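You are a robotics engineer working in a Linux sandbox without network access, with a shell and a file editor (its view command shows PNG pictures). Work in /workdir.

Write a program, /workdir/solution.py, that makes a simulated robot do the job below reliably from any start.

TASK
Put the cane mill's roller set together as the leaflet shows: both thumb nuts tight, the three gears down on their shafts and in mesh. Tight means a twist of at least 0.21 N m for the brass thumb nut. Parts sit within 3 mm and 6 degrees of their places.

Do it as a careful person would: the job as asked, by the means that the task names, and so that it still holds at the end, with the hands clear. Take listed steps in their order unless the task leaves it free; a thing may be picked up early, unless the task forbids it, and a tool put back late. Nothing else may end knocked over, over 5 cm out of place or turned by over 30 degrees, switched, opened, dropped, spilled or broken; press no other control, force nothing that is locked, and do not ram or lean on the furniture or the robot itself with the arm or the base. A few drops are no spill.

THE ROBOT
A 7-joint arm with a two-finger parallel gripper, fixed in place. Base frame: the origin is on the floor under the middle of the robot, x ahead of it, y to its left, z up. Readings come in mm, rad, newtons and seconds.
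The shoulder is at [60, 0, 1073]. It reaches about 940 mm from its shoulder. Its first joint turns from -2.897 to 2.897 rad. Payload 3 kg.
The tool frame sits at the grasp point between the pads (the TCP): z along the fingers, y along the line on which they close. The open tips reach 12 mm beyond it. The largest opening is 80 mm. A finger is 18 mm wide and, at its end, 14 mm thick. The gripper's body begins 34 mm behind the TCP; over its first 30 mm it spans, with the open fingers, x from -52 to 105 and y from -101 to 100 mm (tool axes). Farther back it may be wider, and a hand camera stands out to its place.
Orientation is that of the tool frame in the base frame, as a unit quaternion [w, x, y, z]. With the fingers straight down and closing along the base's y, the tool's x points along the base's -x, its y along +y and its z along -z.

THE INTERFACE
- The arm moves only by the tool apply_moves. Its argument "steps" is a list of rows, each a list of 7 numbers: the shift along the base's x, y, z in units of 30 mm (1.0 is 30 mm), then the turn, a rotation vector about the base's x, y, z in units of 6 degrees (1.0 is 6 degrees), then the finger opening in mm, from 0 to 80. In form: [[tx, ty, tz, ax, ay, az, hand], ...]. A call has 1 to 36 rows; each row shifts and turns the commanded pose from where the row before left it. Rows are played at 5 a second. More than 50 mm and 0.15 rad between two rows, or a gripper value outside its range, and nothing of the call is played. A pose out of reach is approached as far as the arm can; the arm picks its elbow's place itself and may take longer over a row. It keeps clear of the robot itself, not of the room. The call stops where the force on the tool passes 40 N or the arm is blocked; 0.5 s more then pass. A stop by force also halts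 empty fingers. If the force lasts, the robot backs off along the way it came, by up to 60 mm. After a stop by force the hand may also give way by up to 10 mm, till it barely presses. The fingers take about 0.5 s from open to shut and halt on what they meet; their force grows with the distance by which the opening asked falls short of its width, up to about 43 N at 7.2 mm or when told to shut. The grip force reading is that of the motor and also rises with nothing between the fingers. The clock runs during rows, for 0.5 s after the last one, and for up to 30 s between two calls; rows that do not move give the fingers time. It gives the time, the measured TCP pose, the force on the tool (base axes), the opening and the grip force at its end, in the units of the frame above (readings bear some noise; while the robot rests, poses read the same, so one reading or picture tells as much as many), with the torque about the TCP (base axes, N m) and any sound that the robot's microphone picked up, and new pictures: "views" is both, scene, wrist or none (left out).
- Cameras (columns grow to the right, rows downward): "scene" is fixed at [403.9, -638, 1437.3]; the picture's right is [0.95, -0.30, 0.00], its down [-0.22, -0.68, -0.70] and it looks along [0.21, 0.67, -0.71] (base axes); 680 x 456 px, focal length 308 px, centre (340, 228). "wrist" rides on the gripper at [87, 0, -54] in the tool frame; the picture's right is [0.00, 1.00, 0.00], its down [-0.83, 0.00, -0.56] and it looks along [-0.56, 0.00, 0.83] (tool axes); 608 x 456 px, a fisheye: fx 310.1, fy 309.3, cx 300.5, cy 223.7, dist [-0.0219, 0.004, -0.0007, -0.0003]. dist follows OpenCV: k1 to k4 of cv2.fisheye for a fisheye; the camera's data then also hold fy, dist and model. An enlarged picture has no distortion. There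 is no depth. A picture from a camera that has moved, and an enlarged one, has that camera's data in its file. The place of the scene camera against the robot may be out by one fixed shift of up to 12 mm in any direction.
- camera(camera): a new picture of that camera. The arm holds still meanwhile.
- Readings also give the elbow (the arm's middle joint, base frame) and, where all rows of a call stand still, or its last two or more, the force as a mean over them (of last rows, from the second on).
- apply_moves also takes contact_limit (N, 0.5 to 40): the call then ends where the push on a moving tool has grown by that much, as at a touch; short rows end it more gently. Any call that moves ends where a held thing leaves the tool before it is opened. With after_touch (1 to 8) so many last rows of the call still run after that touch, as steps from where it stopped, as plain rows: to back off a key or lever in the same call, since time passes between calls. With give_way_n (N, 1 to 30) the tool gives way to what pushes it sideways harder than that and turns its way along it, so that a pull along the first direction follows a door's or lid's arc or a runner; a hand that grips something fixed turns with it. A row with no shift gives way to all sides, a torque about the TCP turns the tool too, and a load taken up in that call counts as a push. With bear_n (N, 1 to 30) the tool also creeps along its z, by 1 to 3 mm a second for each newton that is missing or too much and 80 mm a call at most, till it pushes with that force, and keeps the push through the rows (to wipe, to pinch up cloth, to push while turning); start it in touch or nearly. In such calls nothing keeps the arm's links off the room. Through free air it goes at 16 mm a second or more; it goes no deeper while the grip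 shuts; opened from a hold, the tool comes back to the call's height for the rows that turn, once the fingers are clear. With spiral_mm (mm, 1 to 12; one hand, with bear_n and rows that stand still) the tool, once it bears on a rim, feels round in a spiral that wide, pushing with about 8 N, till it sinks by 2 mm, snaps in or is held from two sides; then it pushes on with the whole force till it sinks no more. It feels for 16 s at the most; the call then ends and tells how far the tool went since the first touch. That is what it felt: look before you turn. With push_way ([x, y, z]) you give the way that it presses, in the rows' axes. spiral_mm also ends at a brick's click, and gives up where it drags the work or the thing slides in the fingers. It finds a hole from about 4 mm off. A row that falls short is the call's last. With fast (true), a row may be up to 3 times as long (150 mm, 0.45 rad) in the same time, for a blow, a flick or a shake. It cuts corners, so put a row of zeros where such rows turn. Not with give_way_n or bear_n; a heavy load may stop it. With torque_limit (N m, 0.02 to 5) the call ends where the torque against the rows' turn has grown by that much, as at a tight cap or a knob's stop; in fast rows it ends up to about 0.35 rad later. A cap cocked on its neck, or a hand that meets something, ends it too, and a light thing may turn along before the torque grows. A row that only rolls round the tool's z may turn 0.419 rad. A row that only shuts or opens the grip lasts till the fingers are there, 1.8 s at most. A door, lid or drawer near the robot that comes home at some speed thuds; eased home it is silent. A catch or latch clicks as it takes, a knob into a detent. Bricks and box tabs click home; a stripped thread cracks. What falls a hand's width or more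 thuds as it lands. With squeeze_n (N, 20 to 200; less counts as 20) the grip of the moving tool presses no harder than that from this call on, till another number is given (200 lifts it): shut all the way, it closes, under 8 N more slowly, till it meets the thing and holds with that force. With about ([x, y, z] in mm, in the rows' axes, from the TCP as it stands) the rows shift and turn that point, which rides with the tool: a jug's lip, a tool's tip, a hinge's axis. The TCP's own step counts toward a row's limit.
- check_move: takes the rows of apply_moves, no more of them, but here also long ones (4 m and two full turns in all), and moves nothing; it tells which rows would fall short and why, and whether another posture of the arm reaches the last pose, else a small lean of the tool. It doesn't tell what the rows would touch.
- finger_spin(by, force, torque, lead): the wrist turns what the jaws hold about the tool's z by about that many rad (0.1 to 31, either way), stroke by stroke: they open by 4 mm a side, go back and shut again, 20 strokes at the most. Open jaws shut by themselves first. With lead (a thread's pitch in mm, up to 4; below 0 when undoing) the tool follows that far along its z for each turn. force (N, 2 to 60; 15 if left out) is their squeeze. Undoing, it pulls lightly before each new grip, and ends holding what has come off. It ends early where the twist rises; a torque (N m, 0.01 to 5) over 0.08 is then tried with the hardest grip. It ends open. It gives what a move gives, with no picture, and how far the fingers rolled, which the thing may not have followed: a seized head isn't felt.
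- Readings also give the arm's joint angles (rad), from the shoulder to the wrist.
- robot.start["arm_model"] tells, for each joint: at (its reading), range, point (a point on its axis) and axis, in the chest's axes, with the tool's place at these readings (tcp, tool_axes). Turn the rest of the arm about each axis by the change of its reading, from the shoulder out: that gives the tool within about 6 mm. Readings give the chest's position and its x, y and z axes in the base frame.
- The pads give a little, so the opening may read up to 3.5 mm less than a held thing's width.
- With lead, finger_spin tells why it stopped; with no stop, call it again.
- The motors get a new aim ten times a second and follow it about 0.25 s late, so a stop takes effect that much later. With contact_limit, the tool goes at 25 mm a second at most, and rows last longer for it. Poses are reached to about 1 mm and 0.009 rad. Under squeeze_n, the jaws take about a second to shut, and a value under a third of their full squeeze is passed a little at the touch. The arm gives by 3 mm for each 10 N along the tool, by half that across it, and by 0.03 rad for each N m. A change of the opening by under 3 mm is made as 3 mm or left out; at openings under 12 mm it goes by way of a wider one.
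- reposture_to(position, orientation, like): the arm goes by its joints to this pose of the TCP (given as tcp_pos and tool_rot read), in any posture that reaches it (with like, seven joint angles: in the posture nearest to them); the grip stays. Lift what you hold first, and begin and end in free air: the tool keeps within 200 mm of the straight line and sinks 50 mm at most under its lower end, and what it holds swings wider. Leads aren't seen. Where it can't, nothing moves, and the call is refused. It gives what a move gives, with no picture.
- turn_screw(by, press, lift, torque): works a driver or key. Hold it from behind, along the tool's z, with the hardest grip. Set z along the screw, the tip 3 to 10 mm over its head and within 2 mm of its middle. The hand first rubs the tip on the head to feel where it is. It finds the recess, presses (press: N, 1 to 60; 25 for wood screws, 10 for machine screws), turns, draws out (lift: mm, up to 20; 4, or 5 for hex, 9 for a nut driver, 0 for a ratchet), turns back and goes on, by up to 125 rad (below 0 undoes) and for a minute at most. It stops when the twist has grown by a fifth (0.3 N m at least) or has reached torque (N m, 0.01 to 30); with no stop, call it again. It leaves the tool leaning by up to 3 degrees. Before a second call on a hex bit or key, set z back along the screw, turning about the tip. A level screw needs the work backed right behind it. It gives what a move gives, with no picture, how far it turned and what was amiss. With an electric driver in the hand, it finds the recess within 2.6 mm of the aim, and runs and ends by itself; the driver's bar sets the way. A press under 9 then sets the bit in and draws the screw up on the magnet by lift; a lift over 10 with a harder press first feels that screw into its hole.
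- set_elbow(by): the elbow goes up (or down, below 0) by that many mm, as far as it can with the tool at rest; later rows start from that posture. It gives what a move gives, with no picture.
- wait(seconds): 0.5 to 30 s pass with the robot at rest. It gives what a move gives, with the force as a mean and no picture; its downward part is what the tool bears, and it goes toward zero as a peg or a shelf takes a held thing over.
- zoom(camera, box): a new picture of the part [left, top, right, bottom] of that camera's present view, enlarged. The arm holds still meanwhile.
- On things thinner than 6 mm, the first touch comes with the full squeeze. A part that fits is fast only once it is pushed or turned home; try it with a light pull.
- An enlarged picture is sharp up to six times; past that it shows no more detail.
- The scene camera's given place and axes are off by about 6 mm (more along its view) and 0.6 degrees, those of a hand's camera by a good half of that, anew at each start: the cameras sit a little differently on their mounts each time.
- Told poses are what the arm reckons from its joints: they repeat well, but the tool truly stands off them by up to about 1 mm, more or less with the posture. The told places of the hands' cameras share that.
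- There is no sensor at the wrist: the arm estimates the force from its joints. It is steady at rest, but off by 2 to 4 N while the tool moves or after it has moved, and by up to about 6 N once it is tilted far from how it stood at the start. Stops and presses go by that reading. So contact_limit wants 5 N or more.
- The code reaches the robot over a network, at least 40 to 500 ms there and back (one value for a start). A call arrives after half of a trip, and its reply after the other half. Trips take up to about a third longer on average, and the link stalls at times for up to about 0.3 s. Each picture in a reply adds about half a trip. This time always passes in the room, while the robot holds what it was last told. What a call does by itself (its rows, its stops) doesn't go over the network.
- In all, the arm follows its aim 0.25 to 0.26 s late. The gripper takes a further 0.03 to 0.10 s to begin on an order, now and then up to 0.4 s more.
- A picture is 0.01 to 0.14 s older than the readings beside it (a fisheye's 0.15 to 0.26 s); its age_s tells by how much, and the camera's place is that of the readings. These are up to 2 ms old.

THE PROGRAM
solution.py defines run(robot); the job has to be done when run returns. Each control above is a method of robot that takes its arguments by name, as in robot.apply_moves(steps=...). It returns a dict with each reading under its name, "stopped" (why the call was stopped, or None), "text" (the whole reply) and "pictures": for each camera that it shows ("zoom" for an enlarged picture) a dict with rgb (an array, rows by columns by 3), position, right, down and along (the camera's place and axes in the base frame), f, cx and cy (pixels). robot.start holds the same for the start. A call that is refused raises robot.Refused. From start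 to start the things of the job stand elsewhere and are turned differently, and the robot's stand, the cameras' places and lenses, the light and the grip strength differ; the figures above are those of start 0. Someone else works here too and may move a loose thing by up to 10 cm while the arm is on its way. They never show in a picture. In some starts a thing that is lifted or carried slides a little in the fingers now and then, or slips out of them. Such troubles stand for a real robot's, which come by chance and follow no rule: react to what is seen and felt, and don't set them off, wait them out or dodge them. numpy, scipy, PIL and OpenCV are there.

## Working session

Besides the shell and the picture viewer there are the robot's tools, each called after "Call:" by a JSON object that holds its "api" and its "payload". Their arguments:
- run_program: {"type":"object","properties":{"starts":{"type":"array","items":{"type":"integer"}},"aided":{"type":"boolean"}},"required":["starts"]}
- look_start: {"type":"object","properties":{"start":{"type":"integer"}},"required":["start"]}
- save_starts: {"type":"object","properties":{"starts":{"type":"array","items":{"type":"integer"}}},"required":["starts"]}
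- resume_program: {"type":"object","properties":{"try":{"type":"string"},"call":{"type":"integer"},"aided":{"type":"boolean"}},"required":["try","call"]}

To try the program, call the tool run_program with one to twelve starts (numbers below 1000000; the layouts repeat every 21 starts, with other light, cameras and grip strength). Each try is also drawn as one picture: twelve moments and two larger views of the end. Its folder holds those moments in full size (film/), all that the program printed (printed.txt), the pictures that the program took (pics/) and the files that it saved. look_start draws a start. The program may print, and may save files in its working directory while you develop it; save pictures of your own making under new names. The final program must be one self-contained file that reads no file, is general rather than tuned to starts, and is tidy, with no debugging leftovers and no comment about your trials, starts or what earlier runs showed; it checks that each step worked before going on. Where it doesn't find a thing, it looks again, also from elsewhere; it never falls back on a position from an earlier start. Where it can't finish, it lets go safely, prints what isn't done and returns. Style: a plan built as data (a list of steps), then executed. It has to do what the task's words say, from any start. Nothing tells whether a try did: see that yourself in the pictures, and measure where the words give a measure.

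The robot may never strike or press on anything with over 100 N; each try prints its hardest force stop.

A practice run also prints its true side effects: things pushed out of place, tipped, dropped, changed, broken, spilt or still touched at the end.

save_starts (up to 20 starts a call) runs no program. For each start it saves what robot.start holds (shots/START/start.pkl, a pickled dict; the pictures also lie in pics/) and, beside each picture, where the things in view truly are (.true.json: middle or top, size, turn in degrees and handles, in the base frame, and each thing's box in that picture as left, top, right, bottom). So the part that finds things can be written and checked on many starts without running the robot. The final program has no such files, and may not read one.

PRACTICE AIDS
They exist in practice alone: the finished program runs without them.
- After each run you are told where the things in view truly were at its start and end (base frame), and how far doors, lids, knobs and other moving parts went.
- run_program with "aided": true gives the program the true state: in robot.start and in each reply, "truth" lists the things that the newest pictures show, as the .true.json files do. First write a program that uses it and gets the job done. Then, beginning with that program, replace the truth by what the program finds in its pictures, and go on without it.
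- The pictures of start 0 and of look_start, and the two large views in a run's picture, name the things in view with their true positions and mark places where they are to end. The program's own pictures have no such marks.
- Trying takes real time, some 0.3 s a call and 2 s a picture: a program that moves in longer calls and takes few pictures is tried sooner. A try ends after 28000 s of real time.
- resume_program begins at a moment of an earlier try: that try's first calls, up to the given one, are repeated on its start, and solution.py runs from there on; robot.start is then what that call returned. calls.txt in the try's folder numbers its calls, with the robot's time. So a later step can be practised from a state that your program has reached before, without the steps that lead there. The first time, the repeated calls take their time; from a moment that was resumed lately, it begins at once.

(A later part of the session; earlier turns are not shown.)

View /workdir/v/m.png

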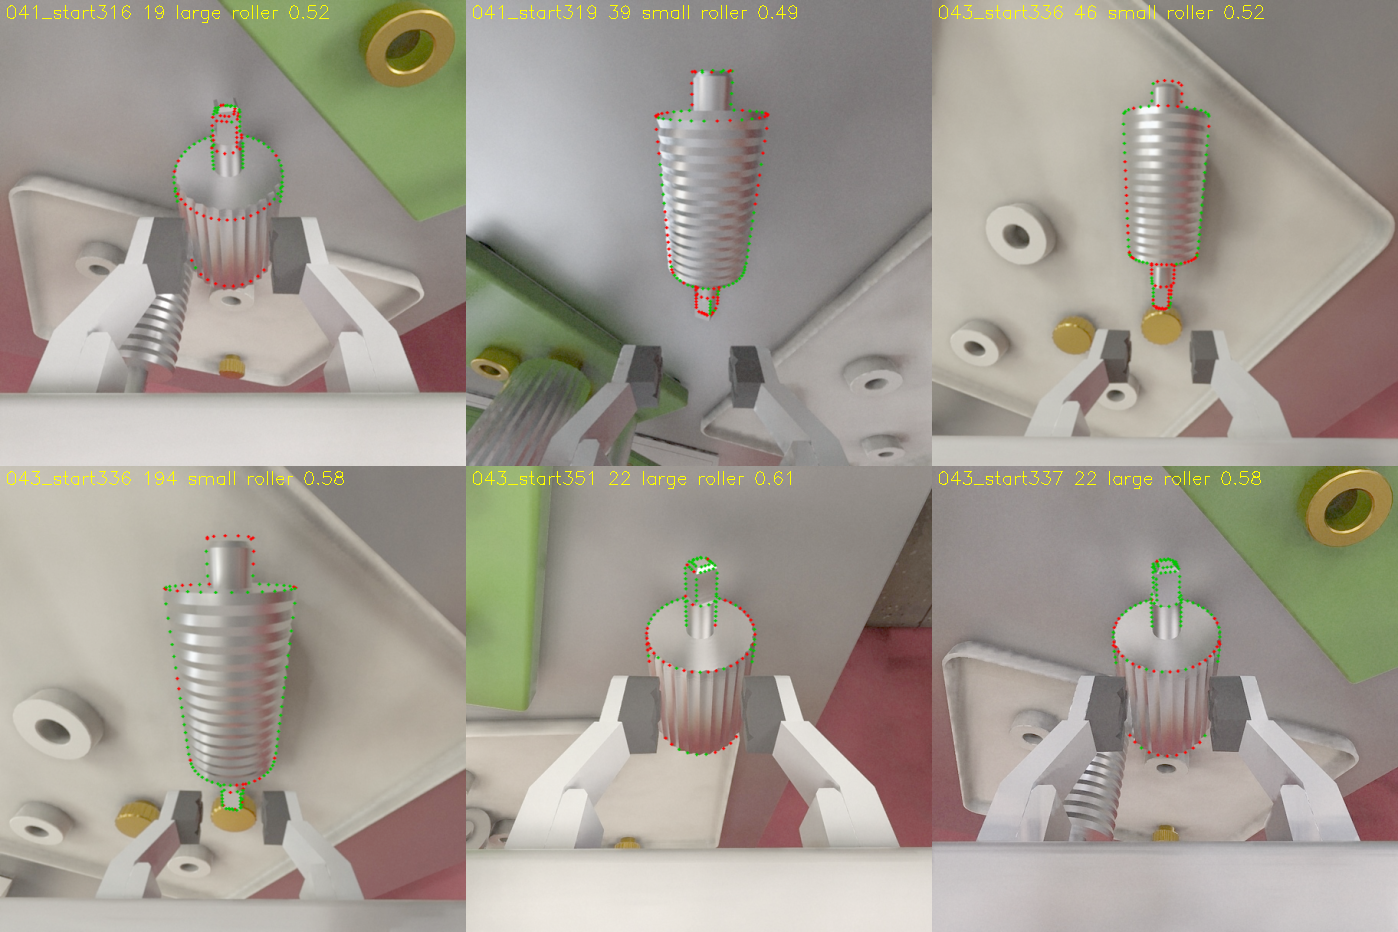

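```bash
cd /workdir; wc -l src/*.py; cat build.sh; cat src/10_head.py src/20_shapes.py
```

```text
  100 src/10_head.py
  269 src/20_shapes.py
  271 src/30_vision.py
  139 src/40_find.py
  174 src/50_arm.py
  307 src/60_scene.py
  138 src/70_grips.py
  268 src/75_hand.py
  328 src/80_fitter.py
 1994 total
#!/bin/bash
cd /workdir; cat src/[1-8]*.py "$@" > solution.py; python3 -c "import ast;ast.parse(open('solution.py').read())" && wc -l solution.py
"""Assembles the cane mill's roller set in the order of its leaflet.

Every part is found by matching its edges in the hand camera's pictures, taken,
measured again in the fingers, and felt into its place.  Units: mm, rad, N.
"""
import functools
import itertools
from collections import namedtuple

import cv2
import numpy as np
from scipy.optimize import least_squares
from scipy.spatial.transform import Rotation

DEG = np.pi / 180
EX, EY, UP = np.eye(3)


class Trouble(Exception):
    """A step did not work out."""


# ---------------------------------------------------------------- poses

def turn(vector):
    return cv2.Rodrigues(np.asarray(vector, float))[0]


def turn_of(axes):
    return Rotation.from_matrix(axes).as_rotvec()


def pose(place=(0, 0, 0), axes=np.eye(3)):
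    result = np.eye(4)
    result[:3, :3], result[:3, 3] = axes, place
    return result


def spun(angle, axis=UP):
    return pose(axes=turn(np.multiply(axis, angle)))


def flat(x, y, z, yaw=0.0):
    return pose((x, y, z), turn((0, 0, yaw)))


def levelled(where):
    return flat(*where[:3, 3], heading(where[:3, 0]))


def shifted(start, by):
    return pose(start[:3, 3] + by, start[:3, :3])


def inverse(forward):
    return pose(-forward[:3, :3].T @ forward[:3, 3], forward[:3, :3].T)


def carry(where, points):
    return np.asarray(points, float) @ where[:3, :3].T + where[:3, 3]


def unit(vector):
    return vector / np.maximum(np.linalg.norm(vector, axis=-1, keepdims=True), 1e-9)


def heading(vector):
    return float(np.arctan2(vector[1], vector[0]))


def level(angle):
    return np.array([np.cos(angle), np.sin(angle), 0.0])


def wrap(angle, period=2 * np.pi):
    return (angle + period / 2) % period - period / 2


def tilt(where):
    return float(np.arccos(np.clip(where[2, 2], -1, 1)))


def apart(one, other):
    """Level distance between two poses."""
    return float(np.linalg.norm(one[:2, 3] - other[:2, 3]))


def swing(source, target):
    """The shortest rotation that takes one direction to another."""
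    normal = np.cross(source, target)
    return turn(unit(normal) * np.arctan2(np.linalg.norm(normal), source @ target))


def span(half, step):
    count = int(round(half / step))
    return np.arange(-count, count + 1) * step


def square_grid(half, step):
    return np.array([(x, y, 0.0) for x in span(half, step) for y in span(half, step)])


# ---------------------------------------------------------------- the parts' shapes

class Shape:
    """The edges and solids of a thing, in its own axes."""

    def __init__(self, name, period=None):
        self.name, self.period = name, period
        self.points = np.zeros((0, 3))
        self.tangents = np.zeros((0, 3))
        self.tubes, self.outlined, self.toothed, self.boxes, self.patches = [], [], [], [], []
        self.grain = None

    def add(self, points, tangents):
        self.points = np.vstack([self.points, points])
        self.tangents = np.vstack([self.tangents, unit(np.asarray(tangents, float))])
        return self

    def ring(self, radius, z, count, at=(0, 0)):
        angle = np.arange(count) * 2 * np.pi / count
        cos, sin = np.cos(angle), np.sin(angle)
        return self.add(np.c_[at[0] + radius * cos, at[1] + radius * sin, np.full(count, z)],
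                        np.c_[-sin, cos, np.zeros(count)])

    def line(self, start, end, count):
        start, end = np.array(start, float), np.array(end, float)
        share = (np.arange(count) + 1) / (count + 1)
        return self.add(start + np.outer(share, end - start), np.tile(end - start, (count, 1)))

    def rectangle(self, half_x, half_y, z, counts, at=(0, 0)):
        x, y = at
        for side in (-1, 1):
            self.line((x - half_x, y + side * half_y, z), (x + half_x, y + side * half_y, z), counts[0])
            self.line((x + side * half_x, y - half_y, z), (x + side * half_x, y + half_y, z), counts[1])
        return self

    def tube(self, radius, low, high, outline=0, at=(0, 0)):
        self.tubes.append((np.array(at, float), radius, low, high))
        if outline:
            self.outlined.append((np.array(at, float), radius, np.linspace(low, high, outline + 2)[1:-1]))
        return self

    def box(self, low, high):
        self.boxes.append((np.array(low, float), np.array(high, float)))
        return self

    def patch(self, colour, xs, ys, zs):
        self.patches.append((colour, np.array(list(itertools.product(xs, ys, zs)), float)))
        return self

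    def round_patch(self, colour, radius, z, middles=((0, 0),)):
        points = [(*at, z) + radius * level(angle) for at in middles for angle in np.arange(8) * np.pi / 4]
        self.patches.append((colour, np.array(points)))
        return self

    def hides(self, points, eye, slack=-0.45):
        """Which points the solids hide from the eye, both in the shape's axes."""
        ray = eye - points
        ray = np.where(np.abs(ray) < 1e-6, 1e-6, ray)
        hidden = np.zeros(len(points), bool)
        for low, high in self.boxes:
            a, b = (low - slack - points) / ray, (high + slack - points) / ray
            hidden |= np.maximum(np.minimum(a, b).max(1), 0) < np.minimum(np.maximum(a, b).min(1), 1)
        square = (ray[:, :2] ** 2).sum(1)
        for at, radius, low, high in self.tubes:
            offset = points[:, :2] - at
            middle = -(offset * ray[:, :2]).sum(1) / square
            half = np.sqrt(np.maximum(middle ** 2 - ((offset ** 2).sum(1) - (radius + slack) ** 2) / square, 0))
            a, b = (low - slack - points[:, 2]) / ray[:, 2], (high + slack - points[:, 2]) / ray[:, 2]
            enter = np.maximum(np.maximum(middle - half, np.minimum(a, b)), 0)
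            hidden |= enter < np.minimum(np.minimum(middle + half, np.maximum(a, b)), 1)
        return hidden

    def gap(self, points):
        """Distance of points, in the shape's axes, from its solids."""
        gaps = [np.linalg.norm(np.maximum(np.maximum(low - points, points - high), 0), axis=1)
                for low, high in self.boxes]
        for at, radius, low, high in self.tubes + self.toothed:
            across = np.linalg.norm(points[:, :2] - at, axis=1) - radius
            along = np.maximum(low - points[:, 2], points[:, 2] - high)
            gaps.append(np.hypot(np.maximum(across, 0), np.maximum(along, 0)))
        return np.min(gaps, axis=0)

    def cloud(self):
        return self.skin(8)

    def middle(self):
        return (self.cloud.min(0) + self.cloud.max(0)) / 2

    def size(self):
        """How far the solids reach from the middle."""
        return float(np.linalg.norm(self.cloud - self.middle, axis=1).max())

    def skin(self, spacing):
        """Points all over the solids."""
        def steps(low, high):
            return np.linspace(low, high, int(np.ceil((high - low) / spacing)) + 1)
        clouds = []
        for low, high in self.boxes:
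            grid = np.array(list(itertools.product(*map(steps, low, high))))
            clouds.append(grid[((grid == low) | (grid == high)).any(1)])
        for at, radius, low, high in self.tubes + self.toothed:
            rim = [radius * level(arc / radius) for arc in steps(0, 2 * np.pi * radius)]
            clouds += [np.add(rim, (*at, z)) for z in steps(low, high)]
        return np.vstack(clouds)

    def edges(self, where, eye):
        """The edge points and their directions that show from the eye, in the base frame."""
        eye = carry(inverse(where), eye)
        points, tangents = [self.points], [self.tangents]
        for at, radius, heights in self.outlined:
            toward = eye[:2] - at
            if np.linalg.norm(toward) > 1.3 * radius:
                spread = np.arccos(radius / np.linalg.norm(toward))
                for side in (-spread, spread):
                    rim = at + radius * level(heading(toward) + side)[:2]
                    points.append(np.c_[np.tile(rim, (len(heights), 1)), heights])
                    tangents.append(np.tile(UP, (len(heights), 1)))
        points, tangents = np.vstack(points), np.vstack(tangents)
        shown = ~self.hides(points, eye)
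        return carry(where, points[shown]), tangents[shown] @ where[:3, :3].T


# The frame's axes: x through its posts, z = 0 on the table.
POSTS = ((90, 0), (-90, 0))
SHAFTS = ((0, 20), (36, -16), (-36, -16))
BASE_TOP, BEARING_TOP, POST_TOP, STUD_TOP = 20.0, 33.0, 108.2, 121.2
ROLLER_FOOT = 22.3
JOURNAL, BARREL_TOP, ROUND_TOP, ROLLER_LENGTH = 12.0, 81.0, 101.0, 119.0
PLATE_THICK, TAB_Y, TAB_TOP = 6.0, -49.0, 30.0
BUSH_BODY, BUSH_HEIGHT = 6.0, 14.0
NUT_HEIGHT = 17.5
GEAR_THICK, GEAR_HEIGHT = 12.0, 22.0
TRAY_FLOOR, TRAY_RIM = 4.0, 16.0


def frame_shape():
    shape = Shape('frame', 2 * np.pi).box((-110, -60, 0), (110, 62, BASE_TOP))
    for at in SHAFTS:
        shape.ring(13.9, BEARING_TOP - 0.2, 36, at).ring(7.45, BEARING_TOP, 20, at)
        shape.tube(14, BASE_TOP, BEARING_TOP - 0.2, at=at)
    for at in POSTS:
        shape.ring(9, POST_TOP, 28, at).tube(9, BASE_TOP, POST_TOP, 8, at)
        shape.ring(3.1, STUD_TOP, 10, at).tube(3.8, POST_TOP, STUD_TOP - 0.8, at=at)
    return shape.patch('green', span(102, 34), (-52, 54), [BASE_TOP]).round_patch('brass', 11, BEARING_TOP, SHAFTS)


def roller_shape(name, radius, rim, fluted):
    shape = Shape(name, np.pi / 2)
    shape.radius, shape.grain = radius, Shape('barrel').tube(radius - 0.4, JOURNAL, BARREL_TOP)
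    for z in np.linspace(JOURNAL + 7, BARREL_TOP - 7, 8):
        shape.grain.ring(radius - 0.8, z, 15)
    if fluted:
        shape.grain.tangents[:] = UP
    shape.tube(radius - 0.4, JOURNAL, BARREL_TOP, 16).ring(rim, BARREL_TOP, 48).ring(rim, JOURNAL, 32)
    shape.tube(7, 0, JOURNAL, 3).ring(6.7, 0, 12)
    shape.tube(7, BARREL_TOP, ROUND_TOP, 6).ring(7, ROUND_TOP, 12)
    shape.box((-5, -5, ROUND_TOP), (5, 5, ROLLER_LENGTH - 1.5))
    shape.rectangle(3.45, 3.45, ROLLER_LENGTH, (3, 3)).rectangle(5, 5, ROLLER_LENGTH - 1.5, (4, 4))
    for x, y in itertools.product((-5, 5), repeat=2):
        shape.line((x, y, ROUND_TOP), (x, y, ROLLER_LENGTH - 1.5), 5)
    return shape


def plate_shape():
    shape = Shape('bearing plate', 2 * np.pi)
    shape.box((-108, -54, 0), (108, 50, PLATE_THICK)).box((-18, -54, PLATE_THICK), (18, -44, TAB_TOP))
    shape.rectangle(107.85, 51.8, PLATE_THICK, (26, 13), (0, -2)).rectangle(18, 5, TAB_TOP - 0.4, (6, 2), (0, TAB_Y))
    for at in SHAFTS:
        shape.ring(11.9, PLATE_THICK, 28, at)
    for at in POSTS:
        shape.ring(4.6, PLATE_THICK, 18, at)
    return shape.patch('green', span(100, 25), (-38, 42), [PLATE_THICK])


def bush_shape():
    shape = Shape('bush').tube(11.5, 0, BUSH_BODY, 2).tube(16, BUSH_BODY, BUSH_HEIGHT - 0.4, 4)
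    shape.round_patch('brass', 11, BUSH_HEIGHT / 2)
    return shape.ring(15.8, BUSH_HEIGHT - 0.1, 44).ring(7.85, BUSH_HEIGHT, 28).ring(15.9, BUSH_BODY + 0.1, 36)


def nut_shape():
    shape = Shape('thumb nut').tube(10, 0, 5).tube(14.8, 5, NUT_HEIGHT - 0.5, 5)
    shape.round_patch('brass', 9, NUT_HEIGHT / 2)
    return shape.ring(14.0, NUT_HEIGHT, 56).ring(14.6, 5.2, 24)


def gear_shape(name, teeth, root, tip):
    shape = Shape(name, np.pi / 2)
    shape.teeth, shape.toothed = teeth, [(np.zeros(2), tip, 0, GEAR_THICK)]
    shape.round_patch('dark', root - 2, GEAR_THICK)
    shape.tube(root, 0, GEAR_THICK).tube(12, GEAR_THICK, GEAR_HEIGHT - 0.6).ring(11.5, GEAR_HEIGHT, 24)
    shape.rectangle(5.43, 5.43, GEAR_HEIGHT, (6, 6))
    top = GEAR_THICK * UP
    for angle in np.arange(teeth) * 2 * np.pi / teeth:
        out, side, between = level(angle), level(angle + np.pi / 2), angle + np.pi / teeth
        shape.add([tip * out + top, root * level(between) + top], [side, level(between + np.pi / 2)])
        for flank in (-side, side):
            shape.add([(root + 2.5) * out + 2.45 * flank + top, (tip - 1.5) * out + 1.55 * flank + top],
                      [out, out - 0.4 * flank])
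    return shape


def tray_shape(name, rings=(), rails=()):
    shape = Shape(name, 2 * np.pi)
    for side in (-1, 1):
        shape.line((-125, side * 154.5, 15), (125, side * 154.5, 15), 28)
        shape.line((side * 139.5, -140, 15), (side * 139.5, 140, 15), 30)
        shape.box((-139, side * 152 - 2.5, 0), (139, side * 152 + 2.5, TRAY_RIM - 1))
        shape.box((side * 137 - 2.5, -154, 0), (side * 137 + 2.5, 154, TRAY_RIM - 1))
    for at in rings:
        shape.tube(19.5, TRAY_FLOOR, 17, at=at).ring(19.3, 17, 20, at).ring(8, 17, 10, at)
    for x in rails:
        shape.box((x - 5, 20, TRAY_FLOOR), (x + 5, 120, TRAY_RIM)).rectangle(5, 50, TRAY_RIM, (2, 20), (x, 70))
    shape.grain = shape
    return shape


def leaflet_shape():
    """The leaflet in the axes of its lower edge, with y leading behind it."""
    shape = Shape('leaflet', 2 * np.pi).line((-210, 0, 1), (210, 0, 1), 40)
    for x in (-210, 210):
        shape.line((x, 0, 1), (x, 134, 265), 24)
    for low in range(0, 265, 14):
        shape.box((-210, low * 134 / 265 + 1, low), (210, 195, low + 14))
    return shape


def corner_shape():
    """The table's front corner at the wall: x runs along the front edge to the right, y to the back."""
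    shape = Shape('table corner', 2 * np.pi).line((0, 0, 0), (700, 0, 0), 50).line((0, 0, 0), (0, 450, 0), 60)
    return shape.patch('red', [0], span(200, 50) + 150, (15, 40))


@functools.cache
def finger_shape(opening):
    """Both fingers in the tool's axes, with the edges of their tips that face the camera."""
    shape = Shape('fingers')
    for side in (-1, 1):
        inner, seam, outer = side * (opening / 2 + np.array([0, 9.3, 14]))
        shape.line((9, inner, 9.3), (9, outer, 9.3), 14).line((9, seam, -6), (9, seam, 9), 8)
        for half, near, far, back, front in ((9, 0, 14, -7, 12), (10.5, 2, 19, -18, -7), (10.5, 7, 27, -36, -18)):
            near, far = sorted((side * (opening / 2 + near), side * (opening / 2 + far)))
            shape.box((-half, near, back), (half, far, front))
    return shape


FRAME, PLATE, BUSH, NUT = frame_shape(), plate_shape(), bush_shape(), nut_shape()
LEAFLET, CORNER = leaflet_shape(), corner_shape()
TRAYS = (tray_shape('roller tray', rings=((-60, 75), (60, 90), (60, -20))), tray_shape('gear tray', rails=(-65, 65)))
TRAY_BOTTOM = Shape('tray bottom').box((-138, -153, 0), (138, 153, TRAY_FLOOR))
LARGE_ROLLER = roller_shape('large roller', 27.0, 26.2, fluted=True)
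SMALL_ROLLER = roller_shape('small roller', 21.0, 20.3, fluted=False)
LARGE_GEAR = gear_shape('large gear', 16, 24.5, 32.3)
SMALL_GEAR = gear_shape('small gear', 12, 17.2, 25.0)
ROLLERS, GEARS = (LARGE_ROLLER, SMALL_ROLLER), (LARGE_GEAR, SMALL_GEAR)
PALM = Shape('palm').box((-21, -103, -105), (21, 103, -34))
HAND = Shape('hand').box((-23, -105, -105), (23, 105, -32)).box((-54, -19, -82), (-23, 19, -40))
HAND.box((23, -18, -96), (108, 18, -33)).tube(90, -140, -102).tube(60, -260, -140)
HAND_SKIN = HAND.skin(8)


@functools.cache
def finger_skin(opening):
    return finger_shape(opening).skin(4)
```

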